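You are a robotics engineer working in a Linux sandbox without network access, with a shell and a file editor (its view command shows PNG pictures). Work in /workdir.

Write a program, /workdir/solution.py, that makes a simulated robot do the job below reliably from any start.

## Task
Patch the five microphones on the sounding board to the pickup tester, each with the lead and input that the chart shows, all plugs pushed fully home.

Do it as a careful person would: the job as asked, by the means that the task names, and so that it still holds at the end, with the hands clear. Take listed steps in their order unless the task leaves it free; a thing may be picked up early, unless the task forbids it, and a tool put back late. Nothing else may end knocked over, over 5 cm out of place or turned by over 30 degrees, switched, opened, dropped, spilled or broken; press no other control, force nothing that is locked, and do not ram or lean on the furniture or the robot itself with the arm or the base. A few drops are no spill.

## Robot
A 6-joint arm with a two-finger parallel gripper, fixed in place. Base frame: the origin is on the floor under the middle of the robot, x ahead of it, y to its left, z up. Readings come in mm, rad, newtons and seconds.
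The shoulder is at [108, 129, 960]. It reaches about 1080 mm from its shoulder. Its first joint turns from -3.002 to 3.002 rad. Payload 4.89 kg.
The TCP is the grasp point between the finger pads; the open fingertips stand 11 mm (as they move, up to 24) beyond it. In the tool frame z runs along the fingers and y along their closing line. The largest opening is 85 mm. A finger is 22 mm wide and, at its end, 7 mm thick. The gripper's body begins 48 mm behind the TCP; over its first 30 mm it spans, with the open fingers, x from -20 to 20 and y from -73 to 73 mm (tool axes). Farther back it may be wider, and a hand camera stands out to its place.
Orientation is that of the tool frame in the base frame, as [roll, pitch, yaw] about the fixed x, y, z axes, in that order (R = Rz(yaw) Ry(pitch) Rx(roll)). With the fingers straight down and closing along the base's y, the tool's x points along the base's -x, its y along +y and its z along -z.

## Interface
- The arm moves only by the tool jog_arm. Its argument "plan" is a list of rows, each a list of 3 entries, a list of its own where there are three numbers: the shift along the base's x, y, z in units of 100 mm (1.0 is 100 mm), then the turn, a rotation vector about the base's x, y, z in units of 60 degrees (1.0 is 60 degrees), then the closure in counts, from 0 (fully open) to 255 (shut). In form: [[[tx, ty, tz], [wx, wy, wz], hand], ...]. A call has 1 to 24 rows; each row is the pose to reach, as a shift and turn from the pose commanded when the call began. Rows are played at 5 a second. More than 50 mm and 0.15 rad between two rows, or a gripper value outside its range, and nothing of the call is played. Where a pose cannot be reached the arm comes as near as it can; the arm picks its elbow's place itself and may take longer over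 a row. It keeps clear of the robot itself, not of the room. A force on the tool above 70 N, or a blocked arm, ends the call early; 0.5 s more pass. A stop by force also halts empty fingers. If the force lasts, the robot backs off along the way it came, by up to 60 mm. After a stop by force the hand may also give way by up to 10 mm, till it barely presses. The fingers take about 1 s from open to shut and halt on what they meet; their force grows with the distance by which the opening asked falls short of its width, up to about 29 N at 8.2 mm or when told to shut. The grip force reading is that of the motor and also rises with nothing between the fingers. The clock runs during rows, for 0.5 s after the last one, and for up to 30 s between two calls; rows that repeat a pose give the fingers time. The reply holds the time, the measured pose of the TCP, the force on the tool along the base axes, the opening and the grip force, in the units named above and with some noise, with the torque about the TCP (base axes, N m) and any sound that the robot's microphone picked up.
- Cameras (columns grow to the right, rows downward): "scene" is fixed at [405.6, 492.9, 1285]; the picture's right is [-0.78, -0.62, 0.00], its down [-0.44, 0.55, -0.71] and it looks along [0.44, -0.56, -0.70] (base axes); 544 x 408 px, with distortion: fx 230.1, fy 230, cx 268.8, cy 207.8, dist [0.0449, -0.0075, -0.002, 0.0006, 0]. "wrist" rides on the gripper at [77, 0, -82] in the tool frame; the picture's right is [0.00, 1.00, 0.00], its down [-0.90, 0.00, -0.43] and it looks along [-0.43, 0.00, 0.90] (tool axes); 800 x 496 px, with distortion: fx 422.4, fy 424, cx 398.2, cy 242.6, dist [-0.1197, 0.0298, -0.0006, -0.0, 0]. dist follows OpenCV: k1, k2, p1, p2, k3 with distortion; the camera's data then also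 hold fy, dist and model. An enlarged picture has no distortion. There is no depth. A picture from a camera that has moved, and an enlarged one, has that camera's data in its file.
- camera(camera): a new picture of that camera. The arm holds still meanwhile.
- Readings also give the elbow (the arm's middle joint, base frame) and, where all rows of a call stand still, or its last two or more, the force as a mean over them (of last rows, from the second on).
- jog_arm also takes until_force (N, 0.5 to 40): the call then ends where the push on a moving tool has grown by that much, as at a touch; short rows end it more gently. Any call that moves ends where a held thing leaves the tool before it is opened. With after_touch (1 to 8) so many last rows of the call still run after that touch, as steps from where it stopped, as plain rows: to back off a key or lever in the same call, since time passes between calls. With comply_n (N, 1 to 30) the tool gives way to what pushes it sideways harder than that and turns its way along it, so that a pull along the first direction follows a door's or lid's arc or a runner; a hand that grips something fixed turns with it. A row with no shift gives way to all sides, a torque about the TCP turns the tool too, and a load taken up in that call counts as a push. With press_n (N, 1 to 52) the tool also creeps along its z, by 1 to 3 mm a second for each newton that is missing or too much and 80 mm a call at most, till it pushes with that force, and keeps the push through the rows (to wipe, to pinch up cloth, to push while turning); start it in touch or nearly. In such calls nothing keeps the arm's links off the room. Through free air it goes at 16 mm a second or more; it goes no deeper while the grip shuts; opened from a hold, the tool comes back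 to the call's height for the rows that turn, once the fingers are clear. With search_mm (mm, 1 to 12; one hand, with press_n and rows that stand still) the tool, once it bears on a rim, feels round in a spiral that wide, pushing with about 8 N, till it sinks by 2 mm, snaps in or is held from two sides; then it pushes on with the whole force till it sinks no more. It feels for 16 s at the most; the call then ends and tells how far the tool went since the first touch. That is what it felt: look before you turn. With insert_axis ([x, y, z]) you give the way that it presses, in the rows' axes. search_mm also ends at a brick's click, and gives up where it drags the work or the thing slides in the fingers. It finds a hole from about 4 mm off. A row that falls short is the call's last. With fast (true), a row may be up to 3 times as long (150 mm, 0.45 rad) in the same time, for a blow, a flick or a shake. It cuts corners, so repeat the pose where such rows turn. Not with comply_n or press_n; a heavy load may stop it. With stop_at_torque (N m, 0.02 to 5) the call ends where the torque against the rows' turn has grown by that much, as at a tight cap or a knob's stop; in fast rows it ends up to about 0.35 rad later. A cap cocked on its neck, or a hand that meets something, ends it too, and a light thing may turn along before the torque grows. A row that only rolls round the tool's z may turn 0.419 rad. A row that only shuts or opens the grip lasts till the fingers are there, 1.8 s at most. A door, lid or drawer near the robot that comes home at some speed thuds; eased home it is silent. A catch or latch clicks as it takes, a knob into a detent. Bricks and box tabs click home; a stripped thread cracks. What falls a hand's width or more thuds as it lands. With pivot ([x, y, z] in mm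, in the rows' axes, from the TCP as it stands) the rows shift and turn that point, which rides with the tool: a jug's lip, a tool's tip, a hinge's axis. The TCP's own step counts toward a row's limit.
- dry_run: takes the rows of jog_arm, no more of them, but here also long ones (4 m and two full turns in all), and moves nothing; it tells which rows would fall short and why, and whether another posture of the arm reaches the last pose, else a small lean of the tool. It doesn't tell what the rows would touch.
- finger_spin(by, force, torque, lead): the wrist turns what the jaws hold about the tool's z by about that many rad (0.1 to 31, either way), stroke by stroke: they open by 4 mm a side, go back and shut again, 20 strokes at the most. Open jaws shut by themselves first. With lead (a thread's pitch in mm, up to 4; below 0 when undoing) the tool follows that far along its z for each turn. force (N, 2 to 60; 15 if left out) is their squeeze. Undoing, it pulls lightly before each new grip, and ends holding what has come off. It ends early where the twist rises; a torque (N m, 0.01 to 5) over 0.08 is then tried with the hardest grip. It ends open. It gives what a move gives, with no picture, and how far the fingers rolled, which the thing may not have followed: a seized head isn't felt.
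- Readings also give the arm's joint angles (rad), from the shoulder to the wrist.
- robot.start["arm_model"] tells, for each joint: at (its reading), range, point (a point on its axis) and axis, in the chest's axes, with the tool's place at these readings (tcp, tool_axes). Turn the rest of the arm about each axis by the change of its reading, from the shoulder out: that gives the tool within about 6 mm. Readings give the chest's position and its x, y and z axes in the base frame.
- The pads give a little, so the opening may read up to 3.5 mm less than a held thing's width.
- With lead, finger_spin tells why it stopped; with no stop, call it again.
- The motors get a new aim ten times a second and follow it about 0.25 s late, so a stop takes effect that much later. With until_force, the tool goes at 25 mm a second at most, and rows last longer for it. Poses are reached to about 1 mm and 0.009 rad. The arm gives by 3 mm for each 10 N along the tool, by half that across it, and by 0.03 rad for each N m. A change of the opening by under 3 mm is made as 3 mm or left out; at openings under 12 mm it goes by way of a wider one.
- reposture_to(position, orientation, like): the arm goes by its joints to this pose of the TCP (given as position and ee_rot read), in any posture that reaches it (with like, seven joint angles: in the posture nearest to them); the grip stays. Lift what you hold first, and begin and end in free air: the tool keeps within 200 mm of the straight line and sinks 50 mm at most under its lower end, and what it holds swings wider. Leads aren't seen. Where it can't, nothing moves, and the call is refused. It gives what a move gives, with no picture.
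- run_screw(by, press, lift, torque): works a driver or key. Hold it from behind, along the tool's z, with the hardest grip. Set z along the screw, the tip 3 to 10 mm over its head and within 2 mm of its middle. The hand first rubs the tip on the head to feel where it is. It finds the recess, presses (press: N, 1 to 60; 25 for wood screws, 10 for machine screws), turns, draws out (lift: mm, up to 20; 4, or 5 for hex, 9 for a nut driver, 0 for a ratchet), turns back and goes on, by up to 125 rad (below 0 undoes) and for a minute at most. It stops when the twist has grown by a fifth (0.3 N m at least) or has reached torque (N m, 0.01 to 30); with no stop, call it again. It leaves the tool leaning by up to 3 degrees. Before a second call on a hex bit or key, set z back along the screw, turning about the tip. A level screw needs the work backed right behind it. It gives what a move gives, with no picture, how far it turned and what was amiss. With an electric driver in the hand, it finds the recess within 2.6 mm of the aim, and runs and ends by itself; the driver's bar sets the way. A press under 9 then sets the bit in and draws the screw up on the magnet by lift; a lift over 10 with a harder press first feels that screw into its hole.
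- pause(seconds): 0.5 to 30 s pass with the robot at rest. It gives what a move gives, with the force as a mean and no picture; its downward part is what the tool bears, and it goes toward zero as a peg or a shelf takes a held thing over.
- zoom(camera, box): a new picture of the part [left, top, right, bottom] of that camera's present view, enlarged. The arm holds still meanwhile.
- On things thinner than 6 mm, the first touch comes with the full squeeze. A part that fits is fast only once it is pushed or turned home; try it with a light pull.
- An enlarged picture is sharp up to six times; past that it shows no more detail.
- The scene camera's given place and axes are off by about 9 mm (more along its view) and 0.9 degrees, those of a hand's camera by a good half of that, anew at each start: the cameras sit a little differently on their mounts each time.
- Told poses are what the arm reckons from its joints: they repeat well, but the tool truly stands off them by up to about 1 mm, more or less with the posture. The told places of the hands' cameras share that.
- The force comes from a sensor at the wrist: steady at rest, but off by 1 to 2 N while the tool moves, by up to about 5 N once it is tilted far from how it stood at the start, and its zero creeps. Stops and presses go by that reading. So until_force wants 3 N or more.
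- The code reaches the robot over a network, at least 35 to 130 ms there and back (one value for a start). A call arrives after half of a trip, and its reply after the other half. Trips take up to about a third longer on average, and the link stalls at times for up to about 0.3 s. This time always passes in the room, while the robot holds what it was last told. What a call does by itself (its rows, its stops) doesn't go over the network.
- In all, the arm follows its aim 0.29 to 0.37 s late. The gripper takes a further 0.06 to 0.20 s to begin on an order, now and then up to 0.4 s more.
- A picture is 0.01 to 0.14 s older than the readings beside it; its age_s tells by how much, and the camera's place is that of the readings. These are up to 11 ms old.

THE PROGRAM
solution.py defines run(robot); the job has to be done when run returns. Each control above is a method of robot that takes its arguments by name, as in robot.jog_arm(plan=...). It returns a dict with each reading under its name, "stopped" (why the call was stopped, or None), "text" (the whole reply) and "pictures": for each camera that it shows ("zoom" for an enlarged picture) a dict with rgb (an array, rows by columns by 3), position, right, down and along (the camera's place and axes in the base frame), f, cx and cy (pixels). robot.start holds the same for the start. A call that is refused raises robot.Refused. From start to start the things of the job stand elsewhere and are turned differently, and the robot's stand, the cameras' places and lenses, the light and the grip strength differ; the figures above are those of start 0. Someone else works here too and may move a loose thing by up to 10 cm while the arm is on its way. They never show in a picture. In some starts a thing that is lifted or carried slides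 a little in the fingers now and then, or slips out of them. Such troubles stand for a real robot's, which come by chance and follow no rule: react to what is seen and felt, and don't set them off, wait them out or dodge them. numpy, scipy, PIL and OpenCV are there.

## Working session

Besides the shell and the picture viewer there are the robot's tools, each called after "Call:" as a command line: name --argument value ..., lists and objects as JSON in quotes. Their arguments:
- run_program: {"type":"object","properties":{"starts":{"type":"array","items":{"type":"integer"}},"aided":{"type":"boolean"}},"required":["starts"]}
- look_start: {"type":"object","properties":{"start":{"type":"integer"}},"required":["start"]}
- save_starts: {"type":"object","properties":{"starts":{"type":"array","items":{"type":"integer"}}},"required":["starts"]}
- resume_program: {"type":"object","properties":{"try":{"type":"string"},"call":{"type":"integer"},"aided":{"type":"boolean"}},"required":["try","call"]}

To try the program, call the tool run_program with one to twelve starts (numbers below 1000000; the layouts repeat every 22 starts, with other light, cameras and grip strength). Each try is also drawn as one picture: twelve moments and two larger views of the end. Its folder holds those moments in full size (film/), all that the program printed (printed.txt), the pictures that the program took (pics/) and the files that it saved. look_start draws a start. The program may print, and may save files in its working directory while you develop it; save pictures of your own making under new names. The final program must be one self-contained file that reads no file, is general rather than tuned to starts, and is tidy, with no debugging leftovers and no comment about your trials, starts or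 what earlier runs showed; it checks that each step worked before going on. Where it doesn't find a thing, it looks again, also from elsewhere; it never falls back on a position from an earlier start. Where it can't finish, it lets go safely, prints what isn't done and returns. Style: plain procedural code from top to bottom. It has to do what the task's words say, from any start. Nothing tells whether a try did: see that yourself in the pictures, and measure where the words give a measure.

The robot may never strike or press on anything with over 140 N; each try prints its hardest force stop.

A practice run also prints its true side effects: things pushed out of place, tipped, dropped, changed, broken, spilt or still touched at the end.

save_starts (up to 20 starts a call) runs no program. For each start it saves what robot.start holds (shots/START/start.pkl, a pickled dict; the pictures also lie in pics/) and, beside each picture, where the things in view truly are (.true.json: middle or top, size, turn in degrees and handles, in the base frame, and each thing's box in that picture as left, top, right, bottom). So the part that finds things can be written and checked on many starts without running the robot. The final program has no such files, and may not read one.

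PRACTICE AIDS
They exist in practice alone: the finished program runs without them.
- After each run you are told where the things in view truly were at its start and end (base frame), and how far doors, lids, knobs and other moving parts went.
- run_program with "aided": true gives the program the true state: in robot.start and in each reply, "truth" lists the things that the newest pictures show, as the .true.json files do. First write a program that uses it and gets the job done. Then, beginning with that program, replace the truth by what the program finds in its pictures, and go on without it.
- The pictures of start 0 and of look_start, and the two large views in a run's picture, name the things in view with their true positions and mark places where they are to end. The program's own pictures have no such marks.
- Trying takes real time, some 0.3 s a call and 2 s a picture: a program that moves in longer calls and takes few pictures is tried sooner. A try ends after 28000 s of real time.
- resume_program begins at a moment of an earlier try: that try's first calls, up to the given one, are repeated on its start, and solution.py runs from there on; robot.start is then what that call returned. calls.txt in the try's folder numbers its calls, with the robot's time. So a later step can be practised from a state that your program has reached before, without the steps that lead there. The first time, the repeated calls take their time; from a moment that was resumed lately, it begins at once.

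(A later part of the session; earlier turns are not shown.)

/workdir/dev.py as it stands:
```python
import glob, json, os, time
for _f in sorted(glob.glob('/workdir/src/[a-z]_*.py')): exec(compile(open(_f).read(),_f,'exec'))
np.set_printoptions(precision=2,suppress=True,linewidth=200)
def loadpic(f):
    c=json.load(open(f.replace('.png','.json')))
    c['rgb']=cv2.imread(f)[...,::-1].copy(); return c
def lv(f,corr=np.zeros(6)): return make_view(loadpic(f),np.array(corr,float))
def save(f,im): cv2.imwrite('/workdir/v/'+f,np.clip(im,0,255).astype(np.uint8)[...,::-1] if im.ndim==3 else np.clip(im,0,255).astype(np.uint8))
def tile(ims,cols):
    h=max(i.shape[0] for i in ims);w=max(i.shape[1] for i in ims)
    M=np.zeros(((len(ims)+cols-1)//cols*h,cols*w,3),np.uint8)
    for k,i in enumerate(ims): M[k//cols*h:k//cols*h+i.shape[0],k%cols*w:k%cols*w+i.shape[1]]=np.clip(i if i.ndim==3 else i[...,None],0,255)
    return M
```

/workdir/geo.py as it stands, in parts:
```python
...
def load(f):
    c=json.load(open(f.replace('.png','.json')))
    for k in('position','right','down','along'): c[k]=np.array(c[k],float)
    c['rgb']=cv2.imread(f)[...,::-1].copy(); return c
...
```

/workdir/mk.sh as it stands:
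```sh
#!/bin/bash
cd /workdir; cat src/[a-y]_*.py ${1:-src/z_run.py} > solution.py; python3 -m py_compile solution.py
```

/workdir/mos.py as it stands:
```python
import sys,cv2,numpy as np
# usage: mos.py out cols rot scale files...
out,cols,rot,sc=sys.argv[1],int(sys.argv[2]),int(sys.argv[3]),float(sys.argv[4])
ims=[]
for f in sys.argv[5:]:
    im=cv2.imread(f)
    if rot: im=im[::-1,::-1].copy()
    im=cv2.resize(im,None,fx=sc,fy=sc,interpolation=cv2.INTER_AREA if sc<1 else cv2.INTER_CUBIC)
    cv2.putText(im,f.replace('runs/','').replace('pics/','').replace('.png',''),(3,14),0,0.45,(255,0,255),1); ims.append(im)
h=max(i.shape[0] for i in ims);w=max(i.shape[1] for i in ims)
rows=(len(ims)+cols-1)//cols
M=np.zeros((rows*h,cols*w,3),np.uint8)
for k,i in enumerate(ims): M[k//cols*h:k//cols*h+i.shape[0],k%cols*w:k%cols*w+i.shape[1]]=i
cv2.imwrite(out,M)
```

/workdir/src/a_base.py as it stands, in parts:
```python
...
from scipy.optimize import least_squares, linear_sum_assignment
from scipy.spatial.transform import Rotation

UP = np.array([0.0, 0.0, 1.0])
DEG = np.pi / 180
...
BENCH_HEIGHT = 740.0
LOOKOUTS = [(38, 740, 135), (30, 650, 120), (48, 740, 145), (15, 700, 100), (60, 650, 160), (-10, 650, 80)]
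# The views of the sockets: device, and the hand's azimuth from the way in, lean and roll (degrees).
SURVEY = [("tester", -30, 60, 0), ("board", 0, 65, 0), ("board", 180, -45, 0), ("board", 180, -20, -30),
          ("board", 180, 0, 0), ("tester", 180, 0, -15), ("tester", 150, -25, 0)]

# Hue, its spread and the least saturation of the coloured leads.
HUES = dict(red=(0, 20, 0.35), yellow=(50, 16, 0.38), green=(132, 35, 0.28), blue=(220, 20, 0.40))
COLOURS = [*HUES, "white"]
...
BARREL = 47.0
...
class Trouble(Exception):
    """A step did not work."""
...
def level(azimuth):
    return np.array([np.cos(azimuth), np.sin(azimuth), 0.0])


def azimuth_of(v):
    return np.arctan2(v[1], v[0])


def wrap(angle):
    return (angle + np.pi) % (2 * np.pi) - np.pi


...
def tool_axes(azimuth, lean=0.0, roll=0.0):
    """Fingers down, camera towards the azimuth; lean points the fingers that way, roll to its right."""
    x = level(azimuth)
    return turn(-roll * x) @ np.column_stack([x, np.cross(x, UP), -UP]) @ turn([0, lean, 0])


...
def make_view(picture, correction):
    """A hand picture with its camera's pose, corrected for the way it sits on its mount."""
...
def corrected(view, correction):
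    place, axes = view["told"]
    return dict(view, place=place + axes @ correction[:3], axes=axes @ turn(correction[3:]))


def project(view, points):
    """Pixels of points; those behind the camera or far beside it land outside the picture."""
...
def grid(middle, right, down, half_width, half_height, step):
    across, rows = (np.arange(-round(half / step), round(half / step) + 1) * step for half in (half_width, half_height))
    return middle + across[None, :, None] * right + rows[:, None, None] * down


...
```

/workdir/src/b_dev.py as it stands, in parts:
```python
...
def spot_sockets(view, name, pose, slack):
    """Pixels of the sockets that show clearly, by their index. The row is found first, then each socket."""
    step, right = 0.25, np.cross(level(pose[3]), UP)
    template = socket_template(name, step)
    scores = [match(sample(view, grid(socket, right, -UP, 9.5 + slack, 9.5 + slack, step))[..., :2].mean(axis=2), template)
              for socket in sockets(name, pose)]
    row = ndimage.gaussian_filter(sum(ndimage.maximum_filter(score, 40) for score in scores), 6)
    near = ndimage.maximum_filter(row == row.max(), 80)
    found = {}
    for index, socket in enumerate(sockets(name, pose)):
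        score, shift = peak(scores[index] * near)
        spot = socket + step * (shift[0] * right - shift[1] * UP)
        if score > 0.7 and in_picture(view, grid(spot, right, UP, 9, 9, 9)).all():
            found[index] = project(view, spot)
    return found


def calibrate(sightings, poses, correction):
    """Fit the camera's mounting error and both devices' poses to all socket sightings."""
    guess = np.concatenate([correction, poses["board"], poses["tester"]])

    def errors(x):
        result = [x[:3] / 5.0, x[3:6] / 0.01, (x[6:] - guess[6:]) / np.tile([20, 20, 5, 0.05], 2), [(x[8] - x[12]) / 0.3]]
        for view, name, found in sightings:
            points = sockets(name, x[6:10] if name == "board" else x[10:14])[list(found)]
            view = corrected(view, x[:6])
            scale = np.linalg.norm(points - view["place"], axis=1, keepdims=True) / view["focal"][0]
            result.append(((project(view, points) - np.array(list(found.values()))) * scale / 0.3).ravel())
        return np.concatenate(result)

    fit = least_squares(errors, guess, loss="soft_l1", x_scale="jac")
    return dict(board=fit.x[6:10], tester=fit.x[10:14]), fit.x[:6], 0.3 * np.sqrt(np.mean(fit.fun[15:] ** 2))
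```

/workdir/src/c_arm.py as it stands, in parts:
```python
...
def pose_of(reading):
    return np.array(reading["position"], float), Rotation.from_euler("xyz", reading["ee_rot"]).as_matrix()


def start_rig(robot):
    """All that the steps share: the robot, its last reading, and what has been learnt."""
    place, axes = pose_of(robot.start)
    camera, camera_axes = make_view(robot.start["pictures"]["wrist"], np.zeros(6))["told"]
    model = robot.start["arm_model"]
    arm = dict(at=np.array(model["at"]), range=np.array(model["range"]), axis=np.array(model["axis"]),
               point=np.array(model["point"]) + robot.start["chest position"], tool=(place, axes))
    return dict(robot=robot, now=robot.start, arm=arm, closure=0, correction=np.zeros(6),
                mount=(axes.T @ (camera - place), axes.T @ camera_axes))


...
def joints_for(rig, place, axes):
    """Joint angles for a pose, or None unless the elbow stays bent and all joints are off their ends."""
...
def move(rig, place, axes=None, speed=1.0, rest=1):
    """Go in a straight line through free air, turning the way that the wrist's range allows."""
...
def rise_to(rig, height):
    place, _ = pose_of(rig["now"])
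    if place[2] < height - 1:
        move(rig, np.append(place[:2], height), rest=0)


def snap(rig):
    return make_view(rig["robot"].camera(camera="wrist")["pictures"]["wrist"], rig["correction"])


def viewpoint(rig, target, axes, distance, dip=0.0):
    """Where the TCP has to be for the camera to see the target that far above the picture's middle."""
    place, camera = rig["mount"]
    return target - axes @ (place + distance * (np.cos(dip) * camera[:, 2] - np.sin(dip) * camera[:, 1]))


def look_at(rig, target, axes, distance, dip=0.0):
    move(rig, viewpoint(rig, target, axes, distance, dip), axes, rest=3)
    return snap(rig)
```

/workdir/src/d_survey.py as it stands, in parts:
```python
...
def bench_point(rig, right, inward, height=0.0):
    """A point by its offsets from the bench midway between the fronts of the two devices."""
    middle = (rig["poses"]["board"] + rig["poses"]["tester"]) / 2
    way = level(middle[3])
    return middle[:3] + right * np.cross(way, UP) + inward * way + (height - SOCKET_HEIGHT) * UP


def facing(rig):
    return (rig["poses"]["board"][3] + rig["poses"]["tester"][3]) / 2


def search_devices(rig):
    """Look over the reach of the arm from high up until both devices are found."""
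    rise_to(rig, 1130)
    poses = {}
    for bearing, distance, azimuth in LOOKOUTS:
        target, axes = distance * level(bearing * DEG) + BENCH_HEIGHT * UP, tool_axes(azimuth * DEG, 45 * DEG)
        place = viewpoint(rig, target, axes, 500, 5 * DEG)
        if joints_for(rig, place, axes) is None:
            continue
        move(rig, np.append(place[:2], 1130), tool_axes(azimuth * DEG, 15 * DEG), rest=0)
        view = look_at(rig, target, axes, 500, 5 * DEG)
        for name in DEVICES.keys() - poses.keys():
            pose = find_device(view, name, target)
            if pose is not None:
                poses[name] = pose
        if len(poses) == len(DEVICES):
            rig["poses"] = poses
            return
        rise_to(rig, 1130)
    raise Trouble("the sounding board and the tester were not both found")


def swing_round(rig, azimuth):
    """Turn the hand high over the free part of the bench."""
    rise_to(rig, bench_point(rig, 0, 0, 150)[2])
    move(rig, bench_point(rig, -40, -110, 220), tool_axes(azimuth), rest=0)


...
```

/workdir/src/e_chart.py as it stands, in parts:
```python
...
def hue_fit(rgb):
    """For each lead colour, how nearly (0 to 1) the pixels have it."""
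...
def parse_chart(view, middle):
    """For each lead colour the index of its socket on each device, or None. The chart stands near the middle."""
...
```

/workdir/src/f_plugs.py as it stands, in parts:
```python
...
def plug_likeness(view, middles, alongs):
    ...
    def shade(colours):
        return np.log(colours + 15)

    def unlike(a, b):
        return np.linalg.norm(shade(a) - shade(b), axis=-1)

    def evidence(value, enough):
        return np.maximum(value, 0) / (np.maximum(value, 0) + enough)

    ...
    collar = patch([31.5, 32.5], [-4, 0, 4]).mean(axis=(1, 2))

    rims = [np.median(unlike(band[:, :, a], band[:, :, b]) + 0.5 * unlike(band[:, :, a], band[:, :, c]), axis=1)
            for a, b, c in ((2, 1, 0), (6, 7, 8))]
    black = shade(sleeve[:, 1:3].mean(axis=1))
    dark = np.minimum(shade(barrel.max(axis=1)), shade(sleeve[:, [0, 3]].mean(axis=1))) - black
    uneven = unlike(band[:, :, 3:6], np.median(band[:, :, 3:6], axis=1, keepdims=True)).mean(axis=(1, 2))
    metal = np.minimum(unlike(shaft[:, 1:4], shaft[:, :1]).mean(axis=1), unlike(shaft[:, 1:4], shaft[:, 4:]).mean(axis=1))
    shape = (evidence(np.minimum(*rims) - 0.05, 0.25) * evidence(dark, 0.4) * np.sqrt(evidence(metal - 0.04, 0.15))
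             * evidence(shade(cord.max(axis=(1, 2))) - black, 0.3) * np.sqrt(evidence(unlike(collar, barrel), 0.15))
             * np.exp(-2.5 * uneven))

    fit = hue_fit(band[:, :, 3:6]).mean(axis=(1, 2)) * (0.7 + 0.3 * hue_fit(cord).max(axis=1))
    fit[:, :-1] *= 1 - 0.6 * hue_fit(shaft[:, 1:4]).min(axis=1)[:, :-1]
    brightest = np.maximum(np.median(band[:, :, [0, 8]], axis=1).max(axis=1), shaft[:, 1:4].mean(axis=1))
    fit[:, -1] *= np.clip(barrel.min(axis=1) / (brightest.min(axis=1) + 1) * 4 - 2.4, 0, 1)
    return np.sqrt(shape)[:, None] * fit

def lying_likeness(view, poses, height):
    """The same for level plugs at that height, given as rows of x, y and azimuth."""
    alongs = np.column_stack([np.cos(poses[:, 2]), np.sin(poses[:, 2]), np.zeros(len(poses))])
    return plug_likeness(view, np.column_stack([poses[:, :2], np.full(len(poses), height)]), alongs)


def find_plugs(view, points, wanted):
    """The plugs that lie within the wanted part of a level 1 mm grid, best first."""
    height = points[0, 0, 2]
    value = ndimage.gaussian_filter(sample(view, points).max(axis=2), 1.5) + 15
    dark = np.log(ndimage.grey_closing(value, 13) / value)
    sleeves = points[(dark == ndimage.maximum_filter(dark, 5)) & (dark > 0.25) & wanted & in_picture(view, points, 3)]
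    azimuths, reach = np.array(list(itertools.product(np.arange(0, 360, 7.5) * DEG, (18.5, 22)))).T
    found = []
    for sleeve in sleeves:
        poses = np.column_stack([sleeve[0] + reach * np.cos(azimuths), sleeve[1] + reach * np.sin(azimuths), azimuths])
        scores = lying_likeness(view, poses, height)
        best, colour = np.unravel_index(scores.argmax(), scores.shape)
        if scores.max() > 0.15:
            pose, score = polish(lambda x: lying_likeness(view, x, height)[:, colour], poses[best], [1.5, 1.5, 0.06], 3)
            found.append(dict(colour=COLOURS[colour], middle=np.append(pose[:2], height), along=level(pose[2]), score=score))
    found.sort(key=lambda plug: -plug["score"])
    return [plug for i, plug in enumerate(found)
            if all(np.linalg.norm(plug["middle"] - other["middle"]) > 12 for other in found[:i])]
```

View /workdir/v/a.png

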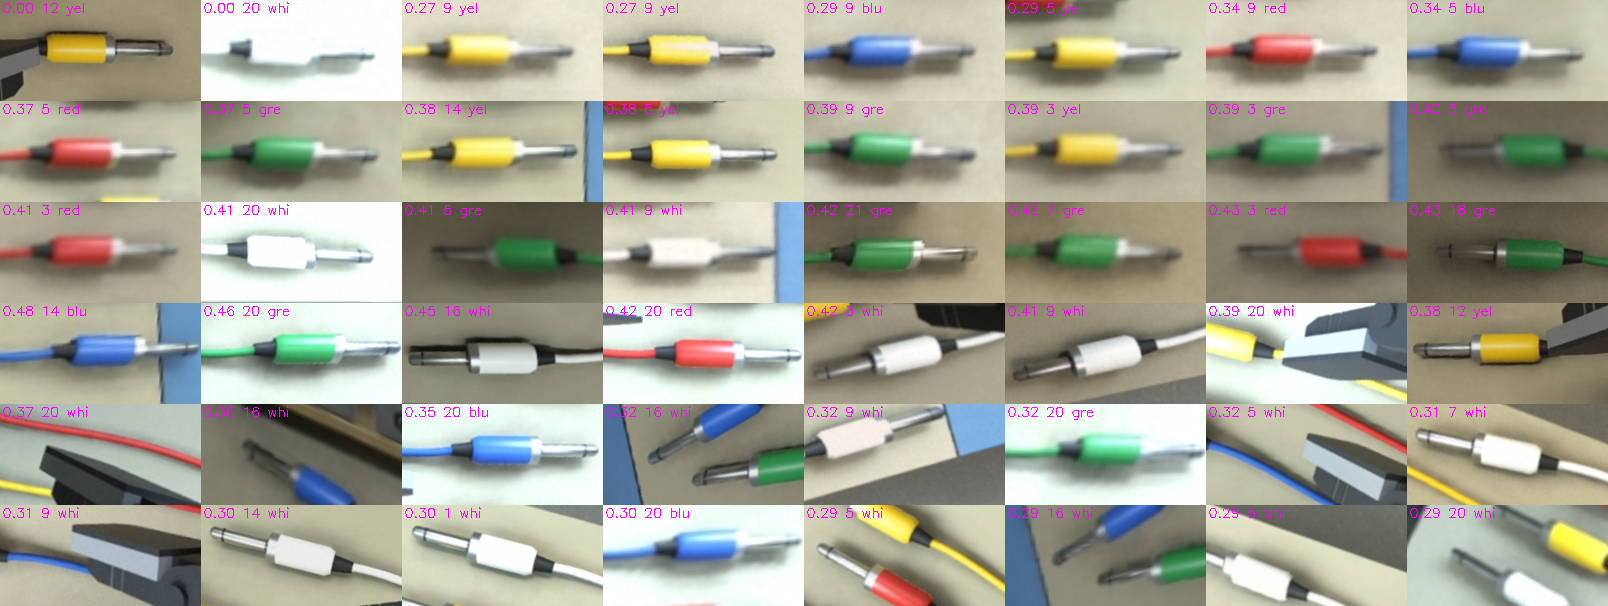

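```bash
cd /workdir && python3 - <<'EOF'
s=open('/workdir/src/f_plugs.py').read()
a=s.index('    shape = (evidence');b=s.index('def lying_likeness')
s=s[:a]+'''    shape = (evidence(np.minimum(*rims) - 0.05, 0.25) * evidence(dark, 0.4) * np.exp(-2.5 * uneven)
             * evidence(shade(cord.max(axis=(1, 2))) - black, 0.3) * np.sqrt(evidence(unlike(collar, barrel), 0.15)))

    fit = hue_fit(band[:, :, 3:6]).mean(axis=(1, 2)) * (0.7 + 0.3 * hue_fit(cord).max(axis=1))
    fit[:, :-1] *= (1 - 0.6 * hue_fit(shaft[:, 1:4]).min(axis=1)[:, :-1]) * (0.8 + 0.2 * evidence(metal, 0.15))[:, None]
    around = np.maximum(np.median(band[:, :, [0, 8]], axis=1).max(axis=1), shaft[:, 1:4].mean(axis=1)).min(axis=1)
    fit[:, -1] *= np.clip(4 * barrel.min(axis=1) / (around + 1) - 2.4, 0, 1) * np.sqrt(evidence(metal - 0.04, 0.1))
    return np.sqrt(shape)[:, None] * fit


'''+s[b:]
a=s.index('    found.sort(')
s=s[:a]+'''    return found


def spine(plug):
    """Points along a plug from its tip to its sleeve."""
    return plug["middle"] + np.outer(BARREL - np.arange(3, 73, 4), plug["along"])


def distinct(plugs):
    """The plugs that do not overlap a more convincing one, best first."""
    kept = []
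    for plug in sorted(plugs, key=lambda plug: -plug["score"]):
        if all(cdist(spine(plug), spine(other)).min() > 6 for other in kept):
            kept.append(plug)
    return kept


'''
s=s.replace(''' within the wanted part of a level 1 mm grid, best first."""''',''' within the wanted part of a level 1 mm grid."""''')
open('/workdir/src/f_plugs.py','w').write(s)

s=open('/workdir/src/a_base.py').read()
s=s.replace("from scipy.spatial.transform","from scipy.spatial.distance import cdist\nfrom scipy.spatial.transform")
s=s.replace('''LOOKOUTS = [(38, 740, 135), (30, 650, 120), (48, 740, 145), (15, 700, 100), (60, 650, 160), (-10, 650, 80)]''',
'''LOOKOUTS = [(38, 740, 135), (45, 800, 165), (30, 650, 120), (48, 740, 145), (32, 820, 105), (40, 700, 180),
            (15, 700, 100), (60, 650, 160), (-10, 650, 80)]''')
s=s.replace('''
# Hue, its''','''# The views of the chart: the spot looked at (right of and behind the devices' middle), distance, and turn (degrees).
CHART_VIEWS = [(30, 230, 560, 0), (-90, 230, 560, 10), (150, 230, 560, -10), (30, 300, 600, 20), (30, 150, 520, -15)]
# The hand camera sees past the fingers above this row of its picture.
FINGER_ROW = 290

# Hue, its''')
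open('/workdir/src/a_base.py','w').write(s)

s=open('/workdir/src/c_arm.py').read()
s=s.replace('''    camera, camera_axes = make_view(robot.start["pictures"]["wrist"], np.zeros(6))["told"]
''','''    lens = make_view(robot.start["pictures"]["wrist"], np.zeros(6))
    camera, camera_axes = lens["told"]
''').replace("correction=np.zeros(6),\n","correction=np.zeros(6), lens=lens,\n")
s=s.replace('''def viewpoint(''','''def zoom_on(rig, points, lowest=FINGER_ROW):
    """An enlarged picture of these points, as far as they are in view above that row."""
    place, axes = pose_of(rig["now"])
    lens = corrected(dict(rig["lens"], told=(place + axes @ rig["mount"][0], axes @ rig["mount"][1])), rig["correction"])
    pixels = project(lens, points).reshape(-1, 2)
    limit = np.array([lens["rgb"].shape[1], lowest])
    corner = np.clip(pixels.min(axis=0), 0, limit - 40)
    box = np.append(corner, np.clip(pixels.max(axis=0), corner + 40, limit)).round().astype(int)
    return make_view(rig["robot"].zoom(camera="wrist", box=box.tolist())["pictures"]["zoom"], rig["correction"])


def viewpoint(''')
a=s.index('def look_at')
s=s[:a]+'''def aim_at(rig, target, axes, distance, dip=0.0):
    """Bring the camera to rest before the target; False if the arm does not reach that far."""
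    place = viewpoint(rig, target, axes, distance, dip)
    if joints_for(rig, place, axes) is None:
        return False
    move(rig, place, axes, rest=3)
    return True


'''
open('/workdir/src/c_arm.py','w').write(s)

s=open('/workdir/src/d_survey.py').read()
s=s.replace('''        view = look_at(rig, target, axes, 500, 5 * DEG)
''','''        aim_at(rig, target, axes, 500, 5 * DEG)
        view = snap(rig)
''')
a=s.index('def swing_round')
s=s[:a]+'''def swing_round(rig, axes):
    """If the hand has far to turn to these axes, turn it high over the free part of the bench."""
    if axes[:, 1] @ pose_of(rig["now"])[1][:, 1] < 0.3:
        rise_to(rig, bench_point(rig, 0, 0, 150)[2])
        move(rig, bench_point(rig, -40, -110, 220), tool_axes(azimuth_of(np.cross(UP, axes[:, 1]))), rest=0)


def survey_sockets(rig):
    """See the sockets with the hand in very different attitudes, and fit camera and devices to that."""
    sightings = []
    for name, azimuth, lean, roll in SURVEY:
        pose = rig["poses"][name]
        axes = tool_axes(pose[3] + azimuth * DEG, lean * DEG, roll * DEG)
        swing_round(rig, axes)
        if aim_at(rig, pose[:3], axes, 210, 5 * DEG):
            view = snap(rig)
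            found = spot_sockets(view, name, pose, 28)
            if len(found) >= 4:
                sightings.append((view, name, found))
                rig["poses"], rig["correction"], _ = calibrate(sightings, rig["poses"], rig["correction"])
    sightings = [(view, name, spot_sockets(corrected(view, rig["correction"]), name, rig["poses"][name], 3))
                 for view, name, _ in sightings]
    sightings = [entry for entry in sightings if len(entry[2]) >= 3]
    if len(sightings) < 5 or len({name for _, name, _ in sightings}) < 2:
        return False
    rig["poses"], rig["correction"], misfit = calibrate(sightings, rig["poses"], rig["correction"])
    print("sockets seen in %d pictures, misfit %.2f mm" % (len(sightings), misfit))
    return misfit < 0.4


'''
open('/workdir/src/d_survey.py','w').write(s)

s=open('/workdir/src/e_chart.py').read()
s+='''def read_chart(rig):
    for right, inward, distance, swing in CHART_VIEWS:
        middle, axes = bench_point(rig, right, inward, 130), tool_axes(facing(rig) + (180 + swing) * DEG, -40 * DEG)
        swing_round(rig, axes)
        rise_to(rig, bench_point(rig, 0, 0, 200)[2])
        if aim_at(rig, middle, axes, distance, 9 * DEG):
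            chart = parse_chart(snap(rig), middle)
            if chart:
                return chart
    raise Trouble("the chart could not be read")


'''
open('/workdir/src/e_chart.py','w').write(s)
EOF
cat > exp/e3.py <<'EOF'
def run(robot):
    import pickle
    rig=start_rig(robot)
    search_devices(rig)
    ok=survey_sockets(rig)
    chart=read_chart(rig)
    f=facing(rig); w=level(f); r=np.cross(w,UP)
    axes=tool_axes(f,33*DEG)
    swing_round(rig,axes)
    aim_at(rig,bench_point(rig,0,-125),axes,470,12*DEG)
    P=[]
    for u in (-200,200):
        pts=grid(bench_point(rig,u,-125,7),r,-w,230,165,1.0)
        v=zoom_on(rig,pts[::10,::10])
        rel=pts-bench_point(rig,0,0)
        P+=find_plugs(v,pts,(rel@w<0)|(abs(rel@r)>245))
    P=distinct(P)
    o=bench_point(rig,0,0)
    pickle.dump(dict({k:rig[k] for k in ('poses','correction','mount')},P=P),open('rig.pkl','wb'))
    print(ok,''.join(k[0]+'ABCDE'[x['board']]+str(x['tester']+1) for k,x in chart.items()),len(P))
EOF
./mk.sh exp/e3.py
```

```text
(no output)
```

Call:
run_program --starts '[0,2,4,6,10,13,15,17,19,20]'

```text
start 0: the program ran to its end; ended at 50 s after 29 calls; force stops 0; side effects: none; picture: runs/011_start0/film.png
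truly, at the start (base frame, mm): red patch lead middle [667.0, 339.0, 743.0]; red jack plug middle [500.0, 171.0, 747.0], turned -49.0 degrees; red jack plug middle [835.0, 505.0, 747.0], turned -49.0 degrees; white patch lead middle [699.0, 254.0, 743.0]; white jack plug middle [539.0, 80.0, 747.0], turned -47.0 degrees; white jack plug middle [860.0, 427.0, 747.0], turned -47.0 degrees; green patch lead middle [562.0, 383.0, 743.0]; green jack plug middle [388.0, 222.0, 747.0], turned -52.0 degrees; green jack plug middle [736.0, 542.0, 747.0], turned -51.0 degrees; yellow patch lead middle [744.0, 358.0, 743.0]; yellow jack plug middle [585.0, 183.0, 747.0], turned -47.0 degrees; yellow jack plug middle [905.0, 532.0, 747.0], turned -46.0 degrees; blue patch lead middle [633.0, 358.0, 743.0]; blue jack plug middle [461.0, 194.0, 747.0], turned -51.0 degrees; blue jack plug middle [805.0, 519.0, 747.0], turned -50.0 degrees
truly, at the end (base frame, mm): red patch lead middle [667.0, 339.0, 743.0]; red jack plug middle [500.0, 171.0, 747.0], turned -49.0 degrees; red jack plug middle [835.0, 505.0, 747.0], turned -49.0 degrees; white patch lead middle [699.0, 254.0, 743.0]; white jack plug middle [539.0, 80.0, 747.0], turned -47.0 degrees; white jack plug middle [860.0, 427.0, 747.0], turned -47.0 degrees; green patch lead middle [562.0, 383.0, 743.0]; green jack plug middle [388.0, 222.0, 747.0], turned -52.0 degrees; green jack plug middle [736.0, 542.0, 747.0], turned -51.0 degrees; yellow patch lead middle [744.0, 358.0, 743.0]; yellow jack plug middle [585.0, 183.0, 747.0], turned -47.0 degrees; yellow jack plug middle [905.0, 532.0, 747.0], turned -46.0 degrees; blue patch lead middle [633.0, 358.0, 743.0]; blue jack plug middle [461.0, 194.0, 747.0], turned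 -51.0 degrees; blue jack plug middle [805.0, 519.0, 747.0], turned -50.0 degrees
sockets seen in 7 pictures, misfit 0.10 mm
True rA2wB1gC5yD3bE4 11

start 2: the program ran to its end; ended at 51 s after 29 calls; force stops 0; side effects: none; picture: runs/011_start2/film.png
truly, at the start (base frame, mm): red patch lead middle [639.0, 379.0, 743.0]; red jack plug middle [475.0, 209.0, 747.0], turned -48.0 degrees; red jack plug middle [804.0, 548.0, 747.0], turned -48.0 degrees; white patch lead middle [725.0, 344.0, 743.0]; white jack plug middle [560.0, 174.0, 747.0], turned -48.0 degrees; white jack plug middle [890.0, 513.0, 747.0], turned -48.0 degrees; green patch lead middle [638.0, 502.0, 743.0]; green jack plug middle [479.0, 330.0, 747.0], turned -44.0 degrees; green jack plug middle [792.0, 678.0, 747.0], turned -47.0 degrees; yellow patch lead middle [686.0, 366.0, 743.0]; yellow jack plug middle [529.0, 190.0, 747.0], turned -46.0 degrees; yellow jack plug middle [845.0, 542.0, 747.0], turned -46.0 degrees; blue patch lead middle [637.0, 531.0, 744.0]; blue jack plug middle [462.0, 384.0, 747.0], turned -36.0 degrees; blue jack plug middle [831.0, 661.0, 747.0], turned -48.0 degrees
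truly, at the end (base frame, mm): red patch lead middle [639.0, 379.0, 743.0]; red jack plug middle [475.0, 209.0, 747.0], turned -48.0 degrees; red jack plug middle [804.0, 548.0, 747.0], turned -48.0 degrees; white patch lead middle [725.0, 344.0, 743.0]; white jack plug middle [560.0, 174.0, 747.0], turned -48.0 degrees; white jack plug middle [890.0, 513.0, 747.0], turned -48.0 degrees; green patch lead middle [638.0, 502.0, 743.0]; green jack plug middle [479.0, 330.0, 747.0], turned -44.0 degrees; green jack plug middle [792.0, 678.0, 747.0], turned -47.0 degrees; yellow patch lead middle [686.0, 366.0, 743.0]; yellow jack plug middle [529.0, 190.0, 747.0], turned -46.0 degrees; yellow jack plug middle [845.0, 542.0, 747.0], turned -46.0 degrees; blue patch lead middle [637.0, 531.0, 744.0]; blue jack plug middle [462.0, 384.0, 747.0], turned -36.0 degrees; blue jack plug middle [831.0, 661.0, 747.0], turned -48.0 degrees
sockets seen in 7 pictures, misfit 0.09 mm
True rA2wB1gC5yD3bE4 12

start 4: the program ran to its end; ended at 49 s after 29 calls; force stops 0; side effects: none; picture: runs/011_start4/film.png
truly, at the start (base frame, mm): red patch lead middle [603.0, 419.0, 743.0]; red jack plug middle [433.0, 254.0, 747.0], turned -50.0 degrees; red jack plug middle [774.0, 582.0, 747.0], turned -50.0 degrees; white patch lead middle [708.0, 405.0, 743.0]; white jack plug middle [540.0, 239.0, 747.0], turned -50.0 degrees; white jack plug middle [878.0, 570.0, 747.0], turned -49.0 degrees; green patch lead middle [530.0, 507.0, 743.0]; green jack plug middle [362.0, 342.0, 747.0], turned -50.0 degrees; green jack plug middle [701.0, 671.0, 747.0], turned -49.0 degrees; yellow patch lead middle [668.0, 418.0, 743.0]; yellow jack plug middle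 [503.0, 248.0, 747.0], turned -49.0 degrees; yellow jack plug middle [834.0, 586.0, 747.0], turned -48.0 degrees; blue patch lead middle [567.0, 460.0, 743.0]; blue jack plug middle [399.0, 294.0, 747.0], turned -50.0 degrees; blue jack plug middle [737.0, 624.0, 747.0], turned -49.0 degrees; patch chart middle [384.0, 726.0, 873.0], turned 47.0 degrees
truly, at the end (base frame, mm): red patch lead middle [603.0, 419.0, 743.0]; red jack plug middle [433.0, 254.0, 747.0], turned -50.0 degrees; red jack plug middle [774.0, 582.0, 747.0], turned -50.0 degrees; white patch lead middle [708.0, 405.0, 743.0]; white jack plug middle [540.0, 239.0, 747.0], turned -50.0 degrees; white jack plug middle [878.0, 570.0, 747.0], turned -49.0 degrees; green patch lead middle [530.0, 507.0, 743.0]; green jack plug middle [362.0, 342.0, 747.0], turned -50.0 degrees; green jack plug middle [701.0, 671.0, 747.0], turned -49.0 degrees; yellow patch lead middle [668.0, 418.0, 743.0]; yellow jack plug middle [503.0, 248.0, 747.0], turned -49.0 degrees; yellow jack plug middle [834.0, 586.0, 747.0], turned -48.0 degrees; blue patch lead middle [567.0, 460.0, 743.0]; blue jack plug middle [399.0, 294.0, 747.0], turned -50.0 degrees; blue jack plug middle [737.0, 624.0, 747.0], turned -49.0 degrees
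sockets seen in 7 pictures, misfit 0.12 mm
True rA2wB1gC5yD3bE4 11

start 6: the program ran to its end; ended at 49 s after 29 calls; force stops 0; side effects: none; picture: runs/011_start6/film.png
truly, at the start (base frame, mm): red patch lead middle [592.0, 412.0, 743.0]; red jack plug middle [425.0, 244.0, 747.0], turned -49.0 degrees; red jack plug middle [760.0, 578.0, 747.0], turned -49.0 degrees; white patch lead middle [698.0, 400.0, 743.0]; white jack plug middle [537.0, 226.0, 747.0], turned -47.0 degrees; white jack plug middle [860.0, 572.0, 747.0], turned -47.0 degrees; green patch lead middle [583.0, 519.0, 743.0]; green jack plug middle [405.0, 363.0, 747.0], turned -53.0 degrees; green jack plug middle [761.0, 674.0, 747.0], turned -53.0 degrees; yellow patch lead middle [656.0, 416.0, 743.0]; yellow jack plug middle [494.0, 244.0, 747.0], turned -48.0 degrees; yellow jack plug middle [820.0, 587.0, 747.0], turned -47.0 degrees; blue patch lead middle [548.0, 424.0, 743.0]; blue jack plug middle [384.0, 253.0, 747.0], turned -48.0 degrees; blue jack plug middle [712.0, 594.0, 747.0], turned -48.0 degrees; patch chart middle [342.0, 669.0, 873.0], turned 64.0 degrees
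truly, at the end (base frame, mm): red patch lead middle [592.0, 412.0, 743.0]; red jack plug middle [425.0, 244.0, 747.0], turned -49.0 degrees; red jack plug middle [760.0, 578.0, 747.0], turned -49.0 degrees; white patch lead middle [698.0, 400.0, 743.0]; white jack plug middle [537.0, 226.0, 747.0], turned -47.0 degrees; white jack plug middle [860.0, 572.0, 747.0], turned -47.0 degrees; green patch lead middle [583.0, 519.0, 743.0]; green jack plug middle [405.0, 363.0, 747.0], turned -53.0 degrees; green jack plug middle [761.0, 674.0, 747.0], turned -53.0 degrees; yellow patch lead middle [656.0, 416.0, 743.0]; yellow jack plug middle [494.0, 244.0, 747.0], turned -48.0 degrees; yellow jack plug middle [820.0, 587.0, 747.0], turned -47.0 degrees; blue patch lead middle [548.0, 424.0, 743.0]; blue jack plug middle [384.0, 253.0, 747.0], turned -48.0 degrees; blue jack plug middle [712.0, 594.0, 747.0], turned -48.0 degrees
sockets seen in 7 pictures, misfit 0.05 mm
True rA2wB1gC5yD3bE4 11

start 10: the program ran to its end; ended at 49 s after 27 calls; force stops 0; side effects: none; picture: runs/011_start10/film.png
truly, at the start (base frame, mm): red patch lead middle [577.0, 312.0, 743.0]; red jack plug middle [410.0, 145.0, 747.0], turned -49.0 degrees; red jack plug middle [745.0, 479.0, 747.0], turned -49.0 degrees; white patch lead middle [636.0, 276.0, 743.0]; white jack plug middle [470.0, 108.0, 747.0], turned -49.0 degrees; white jack plug middle [804.0, 442.0, 747.0], turned -49.0 degrees; green patch lead middle [539.0, 414.0, 743.0]; green jack plug middle [385.0, 235.0, 747.0], turned -45.0 degrees; yellow patch lead middle [610.0, 302.0, 743.0]; yellow jack plug middle [444.0, 134.0, 747.0], turned -49.0 degrees; yellow jack plug middle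 [778.0, 469.0, 747.0], turned -49.0 degrees; blue patch lead middle [552.0, 352.0, 743.0]; blue jack plug middle [389.0, 180.0, 747.0], turned -48.0 degrees; blue jack plug middle [716.0, 521.0, 747.0], turned -48.0 degrees; patch chart middle [337.0, 680.0, 873.0], turned 51.0 degrees
truly, at the end (base frame, mm): red patch lead middle [577.0, 312.0, 743.0]; red jack plug middle [410.0, 145.0, 747.0], turned -49.0 degrees; red jack plug middle [745.0, 479.0, 747.0], turned -49.0 degrees; white patch lead middle [636.0, 276.0, 743.0]; white jack plug middle [470.0, 108.0, 747.0], turned -49.0 degrees; white jack plug middle [804.0, 442.0, 747.0], turned -49.0 degrees; green patch lead middle [539.0, 414.0, 743.0]; green jack plug middle [385.0, 235.0, 747.0], turned -45.0 degrees; green jack plug middle [695.0, 593.0, 747.0], turned -45.0 degrees; yellow patch lead middle [610.0, 302.0, 743.0]; yellow jack plug middle [444.0, 134.0, 747.0], turned -49.0 degrees; yellow jack plug middle [778.0, 469.0, 747.0], turned -49.0 degrees; blue patch lead middle [552.0, 352.0, 743.0]; blue jack plug middle [389.0, 180.0, 747.0], turned -48.0 degrees; blue jack plug middle [716.0, 521.0, 747.0], turned -48.0 degrees
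sockets seen in 6 pictures, misfit 0.10 mm
True rA2wB1gC5yD3bE4 12

start 13: the program ran to its end; ended at 48 s after 29 calls; force stops 0; side effects: none; picture: runs/011_start13/film.png
truly, at the start (base frame, mm): red patch lead middle [640.0, 448.0, 743.0]; red jack plug middle [472.0, 282.0, 747.0], turned -50.0 degrees; white patch lead middle [661.0, 366.0, 743.0]; white jack plug middle [502.0, 192.0, 747.0], turned -47.0 degrees; green patch lead middle [574.0, 524.0, 743.0]; green jack plug middle [414.0, 349.0, 747.0], turned -47.0 degrees; green jack plug middle [735.0, 697.0, 747.0], turned -46.0 degrees; yellow patch lead middle [646.0, 408.0, 743.0]; yellow jack plug middle [479.0, 240.0, 747.0], turned -49.0 degrees; blue patch lead middle [585.0, 464.0, 743.0]; blue jack plug middle [417.0, 298.0, 747.0], turned -50.0 degrees; blue jack plug middle [754.0, 629.0, 747.0], turned -49.0 degrees
truly, at the end (base frame, mm): red patch lead middle [640.0, 448.0, 743.0]; red jack plug middle [472.0, 282.0, 747.0], turned -50.0 degrees; red jack plug middle [809.0, 613.0, 747.0], turned -49.0 degrees; white patch lead middle [661.0, 366.0, 743.0]; white jack plug middle [502.0, 192.0, 747.0], turned -47.0 degrees; white jack plug middle [822.0, 540.0, 747.0], turned -46.0 degrees; green patch lead middle [574.0, 524.0, 743.0]; green jack plug middle [414.0, 349.0, 747.0], turned -47.0 degrees; green jack plug middle [735.0, 697.0, 747.0], turned -46.0 degrees; yellow patch lead middle [646.0, 408.0, 743.0]; yellow jack plug middle [479.0, 240.0, 747.0], turned -49.0 degrees; yellow jack plug middle [813.0, 575.0, 747.0], turned -49.0 degrees; blue patch lead middle [585.0, 464.0, 743.0]; blue jack plug middle [417.0, 298.0, 747.0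], turned -50.0 degrees; blue jack plug middle [754.0, 629.0, 747.0], turned -49.0 degrees
sockets seen in 7 pictures, misfit 0.17 mm
True rA2wB1gC5yD3bE4 12

start 15: the program ran to its end; ended at 48 s after 29 calls; force stops 0; side effects: none; picture: runs/011_start15/film.png
truly, at the start (base frame, mm): red patch lead middle [584.0, 470.0, 743.0]; red jack plug middle [417.0, 302.0, 747.0], turned -49.0 degrees; red jack plug middle [752.0, 636.0, 747.0], turned -49.0 degrees; white patch lead middle [656.0, 407.0, 743.0]; white jack plug middle [489.0, 239.0, 747.0], turned -49.0 degrees; white jack plug middle [824.0, 573.0, 747.0], turned -49.0 degrees; green patch lead middle [545.0, 533.0, 743.0]; green jack plug middle [379.0, 364.0, 747.0], turned -49.0 degrees; green jack plug middle [712.0, 700.0, 747.0], turned -48.0 degrees; yellow patch lead middle [623.0, 453.0, 743.0]; yellow jack plug middle [461.0, 280.0, 747.0], turned -47.0 degrees; yellow jack plug middle [785.0, 625.0, 747.0], turned -47.0 degrees; blue patch lead middle [558.0, 496.0, 743.0]; blue jack plug middle [391.0, 328.0, 747.0], turned -49.0 degrees; blue jack plug middle [726.0, 662.0, 747.0], turned -49.0 degrees
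truly, at the end (base frame, mm): red patch lead middle [584.0, 470.0, 743.0]; red jack plug middle [417.0, 302.0, 747.0], turned -49.0 degrees; red jack plug middle [752.0, 636.0, 747.0], turned -49.0 degrees; white patch lead middle [656.0, 407.0, 743.0]; white jack plug middle [489.0, 239.0, 747.0], turned -49.0 degrees; white jack plug middle [824.0, 573.0, 747.0], turned -49.0 degrees; green patch lead middle [545.0, 533.0, 743.0]; green jack plug middle [379.0, 364.0, 747.0], turned -49.0 degrees; green jack plug middle [712.0, 700.0, 747.0], turned -48.0 degrees; yellow patch lead middle [623.0, 453.0, 743.0]; yellow jack plug middle [461.0, 280.0, 747.0], turned -47.0 degrees; yellow jack plug middle [785.0, 625.0, 747.0], turned -47.0 degrees; blue patch lead middle [558.0, 496.0, 743.0]; blue jack plug middle [391.0, 328.0, 747.0], turned -49.0 degrees; blue jack plug middle [726.0, 662.0, 747.0], turned -49.0 degrees
sockets seen in 7 pictures, misfit 0.17 mm
True rA2wB1gC5yD3bE4 11

start 17: the program ran to its end; ended at 49 s after 29 calls; force stops 0; side effects: none; picture: runs/011_start17/film.png
truly, at the start (base frame, mm): red patch lead middle [616.0, 366.0, 743.0]; red jack plug middle [451.0, 197.0, 747.0], turned -49.0 degrees; red jack plug middle [783.0, 533.0, 747.0], turned -48.0 degrees; white patch lead middle [730.0, 353.0, 743.0]; white jack plug middle [564.0, 185.0, 747.0], turned -49.0 degrees; green patch lead middle [541.0, 448.0, 743.0]; green jack plug middle [379.0, 277.0, 747.0], turned -48.0 degrees; yellow patch lead middle [649.0, 296.0, 743.0]; yellow jack plug middle [491.0, 120.0, 747.0], turned -46.0 degrees; yellow jack plug middle [808.0, 471.0, 747.0], turned -46.0 degrees; blue patch lead middle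 [593.0, 390.0, 743.0]; blue jack plug middle [427.0, 222.0, 747.0], turned -49.0 degrees; blue jack plug middle [761.0, 556.0, 747.0], turned -49.0 degrees; patch chart middle [301.0, 590.0, 873.0], turned 44.0 degrees
truly, at the end (base frame, mm): red patch lead middle [616.0, 366.0, 743.0]; red jack plug middle [451.0, 197.0, 747.0], turned -49.0 degrees; red jack plug middle [783.0, 533.0, 747.0], turned -48.0 degrees; white patch lead middle [730.0, 353.0, 743.0]; white jack plug middle [564.0, 185.0, 747.0], turned -49.0 degrees; white jack plug middle [898.0, 520.0, 747.0], turned -49.0 degrees; green patch lead middle [541.0, 448.0, 743.0]; green jack plug middle [379.0, 277.0, 747.0], turned -48.0 degrees; green jack plug middle [705.0, 619.0, 747.0], turned -47.0 degrees; yellow patch lead middle [649.0, 296.0, 743.0]; yellow jack plug middle [491.0, 120.0, 747.0], turned -46.0 degrees; yellow jack plug middle [808.0, 471.0, 747.0], turned -46.0 degrees; blue patch lead middle [593.0, 390.0, 743.0]; blue jack plug middle [427.0, 222.0, 747.0], turned -49.0 degrees; blue jack plug middle [761.0, 556.0, 747.0], turned -49.0 degrees
sockets seen in 7 pictures, misfit 0.10 mm
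True rA2wB1gC5yD3bE4 15

start 19: the program ran to its end; ended at 52 s after 29 calls; force stops 0; side effects: none; picture: runs/011_start19/film.png
truly, at the start (base frame, mm): red patch lead middle [670.0, 410.0, 743.0]; red jack plug middle [503.0, 243.0, 747.0], turned -49.0 degrees; white patch lead middle [688.0, 328.0, 743.0]; white jack plug middle [521.0, 161.0, 747.0], turned -50.0 degrees; green patch lead middle [592.0, 469.0, 743.0]; green jack plug middle [417.0, 310.0, 747.0], turned -52.0 degrees; yellow patch lead middle [698.0, 387.0, 743.0]; yellow jack plug middle [528.0, 222.0, 747.0], turned -50.0 degrees; blue patch lead middle [613.0, 422.0, 743.0]; blue jack plug middle [439.0, 262.0, 747.0], turned -52.0 degrees; patch chart middle [345.0, 602.0, 873.0], turned 56.0 degrees
truly, at the end (base frame, mm): red patch lead middle [670.0, 410.0, 743.0]; red jack plug middle [503.0, 243.0, 747.0], turned -49.0 degrees; red jack plug middle [838.0, 576.0, 747.0], turned -49.0 degrees; white patch lead middle [688.0, 328.0, 743.0]; white jack plug middle [521.0, 161.0, 747.0], turned -50.0 degrees; white jack plug middle [857.0, 493.0, 747.0], turned -49.0 degrees; green patch lead middle [592.0, 469.0, 743.0]; green jack plug middle [417.0, 310.0, 747.0], turned -52.0 degrees; green jack plug middle [769.0, 627.0, 747.0], turned -52.0 degrees; yellow patch lead middle [698.0, 387.0, 743.0]; yellow jack plug middle [528.0, 222.0, 747.0], turned -50.0 degrees; yellow jack plug middle [869.0, 550.0, 747.0], turned -50.0 degrees; blue patch lead middle [613.0, 422.0, 743.0]; blue jack plug middle [439.0, 262.0, 747.0], turned -52.0 degrees; blue jack plug middle [787.0, 581.0, 747.0], turned -51.0 degrees
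sockets seen in 7 pictures, misfit 0.13 mm
True rA2wB1gC5yD3bE4 12

start 20: the program ran to its end; ended at 48 s after 29 calls; force stops 0; side effects: none; picture: runs/011_start20/film.png
truly, at the start (base frame, mm): red patch lead middle [612.0, 423.0, 743.0]; red jack plug middle [449.0, 252.0, 747.0], turned -48.0 degrees; white patch lead middle [664.0, 362.0, 743.0]; white jack plug middle [489.0, 202.0, 747.0], turned -52.0 degrees; white jack plug middle [839.0, 520.0, 747.0], turned -51.0 degrees; green patch lead middle [581.0, 518.0, 743.0]; green jack plug middle [409.0, 356.0, 747.0], turned -51.0 degrees; yellow patch lead middle [638.0, 399.0, 743.0]; yellow jack plug middle [472.0, 231.0, 747.0], turned -49.0 degrees; blue patch lead middle [591.0, 462.0, 743.0]; blue jack plug middle [423.0, 295.0, 747.0], turned -49.0 degrees
truly, at the end (base frame, mm): red patch lead middle [612.0, 423.0, 743.0]; red jack plug middle [449.0, 252.0, 747.0], turned -48.0 degrees; red jack plug middle [777.0, 593.0, 747.0], turned -48.0 degrees; white patch lead middle [664.0, 362.0, 743.0]; white jack plug middle [489.0, 202.0, 747.0], turned -52.0 degrees; white jack plug middle [839.0, 520.0, 747.0], turned -51.0 degrees; green patch lead middle [581.0, 518.0, 743.0]; green jack plug middle [409.0, 356.0, 747.0], turned -51.0 degrees; green jack plug middle [754.0, 679.0, 747.0], turned -51.0 degrees; yellow patch lead middle [638.0, 399.0, 743.0]; yellow jack plug middle [472.0, 231.0, 747.0], turned -49.0 degrees; yellow jack plug middle [806.0, 566.0, 747.0], turned -48.0 degrees; blue patch lead middle [591.0, 462.0, 743.0]; blue jack plug middle [423.0, 295.0, 747.0], turned -49.0 degrees; blue jack plug middle [760.0, 628.0, 747.0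], turned -49.0 degrees
sockets seen in 7 pictures, misfit 0.07 mm
True rA2wB1gC5yD3bE4 13
```

```bash
cd /workdir && cat > t10.py <<'EOF'
from dev import *
import pickle
ims=[]
for s in range(22):
    if os.path.exists('runs/011_start%d/rig.pkl'%s):
        rig=pickle.load(open('runs/011_start%d/rig.pkl'%s,'rb')); P=rig['P']
        ex=' | '+' '.join('%.2f'%p['score'] for p in P[8:12])
    elif s==8: continue
    else:
        rig=pickle.load(open('runs/010_start%d/cal.pkl'%s,'rb')); w=level(facing(rig)); r=np.cross(w,UP)
        v=lv(sorted(glob.glob('runs/010_start%d/pics/*wrist.png'%s))[-3],rig['correction'])
        pts=grid(bench_point(rig,0,-130,7),r,-w,400,170,1.0); rel=pts-bench_point(rig,0,0)
        P=distinct(find_plugs(v,pts,((rel@w<0)|(rel@r>250))&(project(v,pts)[...,1]<290))); ex=''
    w=level(facing(rig)); r=np.cross(w,UP); o=bench_point(rig,0,0)
    L=sorted([((p['middle']-o)@w,(p['middle']-o)@r,p['colour'][0],wrap(azimuth_of(p['along'])-facing(rig))/DEG) for p in P[:10]],reverse=True)
    print(s,' '.join('%s(%.0f,%.0f,%.0f)'%(c,u,ww,a) for ww,u,c,a in L[:4]),ex)
EOF
python3 t10.py; python3 mos.py v/a.png 4 0 0.55 $(for s in 2 13 17 20; do ls runs/011_start$s/pics/*zoom.png; done)
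```

```text
0 g(-252,-34,85) g(197,-53,-93) b(-220,-104,88) b(231,-117,-92)  | 0.50 0.46 0.23
1 g(-257,-41,87) g(194,-47,-90) b(233,-99,-87) b(-218,-108,91) 
2 b(-135,-17,102) g(284,-44,-91) g(-162,-69,94) b(300,-86,-88)  | 0.50 0.48 0.23 0.19
3 g(-187,-45,87) g(263,-48,-90) b(219,-102,-91) b(-231,-102,86) 
4 g(-234,-29,84) g(215,-36,-93) b(-242,-89,89) b(208,-94,-90)  | 0.49 0.44 0.21
5 g(-222,-41,88) g(227,-54,-93) b(-212,-91,85) b(238,-107,-92) 
6 g(-141,-47,87) g(308,-77,-93) b(218,-99,-86) b(-233,-108,91)  | 0.49 0.41 0.22
7 g(-213,-14,89) g(237,-33,-92) b(213,-101,-89) b(-236,-109,88) 
9 g(-201,-27,86) g(248,-61,-94) b(-226,-109,87) b(225,-109,-89) 
10 g(253,-39,-86) g(-194,-71,93) b(217,-103,-88) b(-230,-112,92)  | 0.56 0.55 0.26 0.19
11 g(284,-12,-81) g(-162,-73,98) b(270,-93,-88) b(-180,-116,92) 
12 g(273,-20,-84) g(-176,-61,94) b(211,-100,-88) b(-239,-108,90) 
13 g(255,-44,-86) g(-193,-61,90) b(-227,-99,88) b(223,-102,-89)  | 0.46 0.33 0.28 0.23
14 b(-151,-37,102) g(292,-50,-88) g(-156,-76,92) b(285,-94,-92) 
15 g(241,-76,-90) g(-209,-77,90) b(223,-111,-90) b(-226,-111,89)  | 0.36 0.28 0.23
16 b(-171,-22,81) g(240,-49,-92) g(-205,-67,82) b(262,-80,-73) 
17 g(228,-28,-89) g(-219,-36,89) b(224,-109,-85) b(-226,-109,87)  | 0.46 0.36 0.27 0.25
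18 b(-245,-16,86) b(204,-38,-92) g(-234,-56,88) g(216,-76,-92) 
19 g(-218,-40,84) g(231,-67,-93) b(-238,-90,84) b(211,-109,-88)  | 0.48 0.33 0.26 0.25
20 g(-193,-51,85) g(257,-68,-92) b(-226,-104,86) b(224,-109,-91)  | 0.39 0.29 0.29 0.26
21 g(214,-31,-93) g(-234,-32,92) b(-214,-107,89) b(234,-111,-89) 
```

View /workdir/v/a.png

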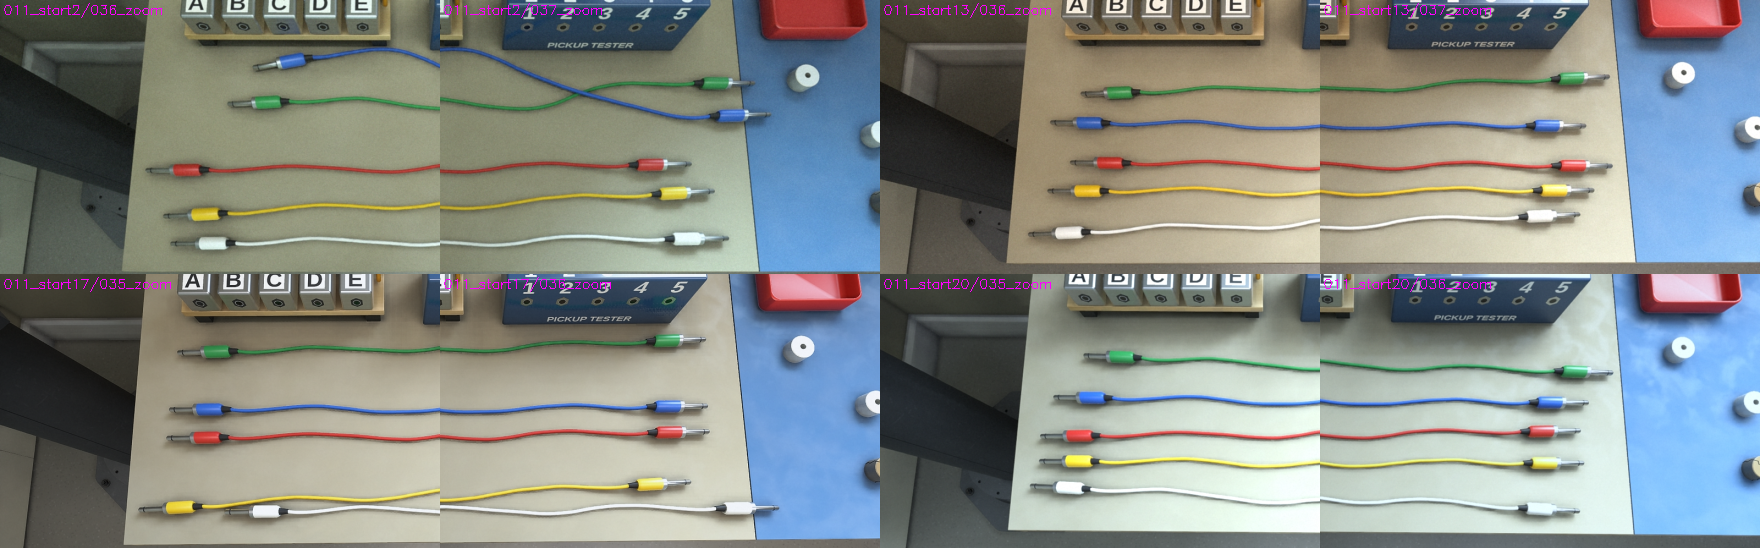

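```bash
cd /workdir && cat > t11.py <<'EOF'
from dev import *
import pickle
B=dict(board=[(123,-5,75,34),(107,0,75,64),(123,22,75,80)],tester=[(103,0,75,80)])
rig=pickle.load(open('runs/010_start16/cal.pkl','rb')); w=level(facing(rig)); r=np.cross(w,UP)
ims=[]
for n in ('008','010','019','021','026','038'):
    v=lv('runs/010_start16/pics/%s_wrist.png'%n,rig['correction']); im=v['rgb'].astype(np.uint8).copy()
    for name,bs in B.items():
        o=rig['poses'][name][:3]-46*UP
        for hl,w0,w1,h in bs:
            C=np.array([o+a*r+b*w+c*UP for a in (-hl,hl) for b in (w0,w1) for c in (0,h)])
            for i,j in itertools.combinations(range(8),2):
                if bin(i^j).count('1')==1:
                    cv2.polylines(im,[project(v,np.linspace(C[i],C[j],20)).round().astype(np.int32)],False,(255,0,255) if h==80 else (0,255,255),1)
    ims.append(im)
save('a.png',tile(ims,2))
EOF
python3 t11.py
```

```text
(no output)
```

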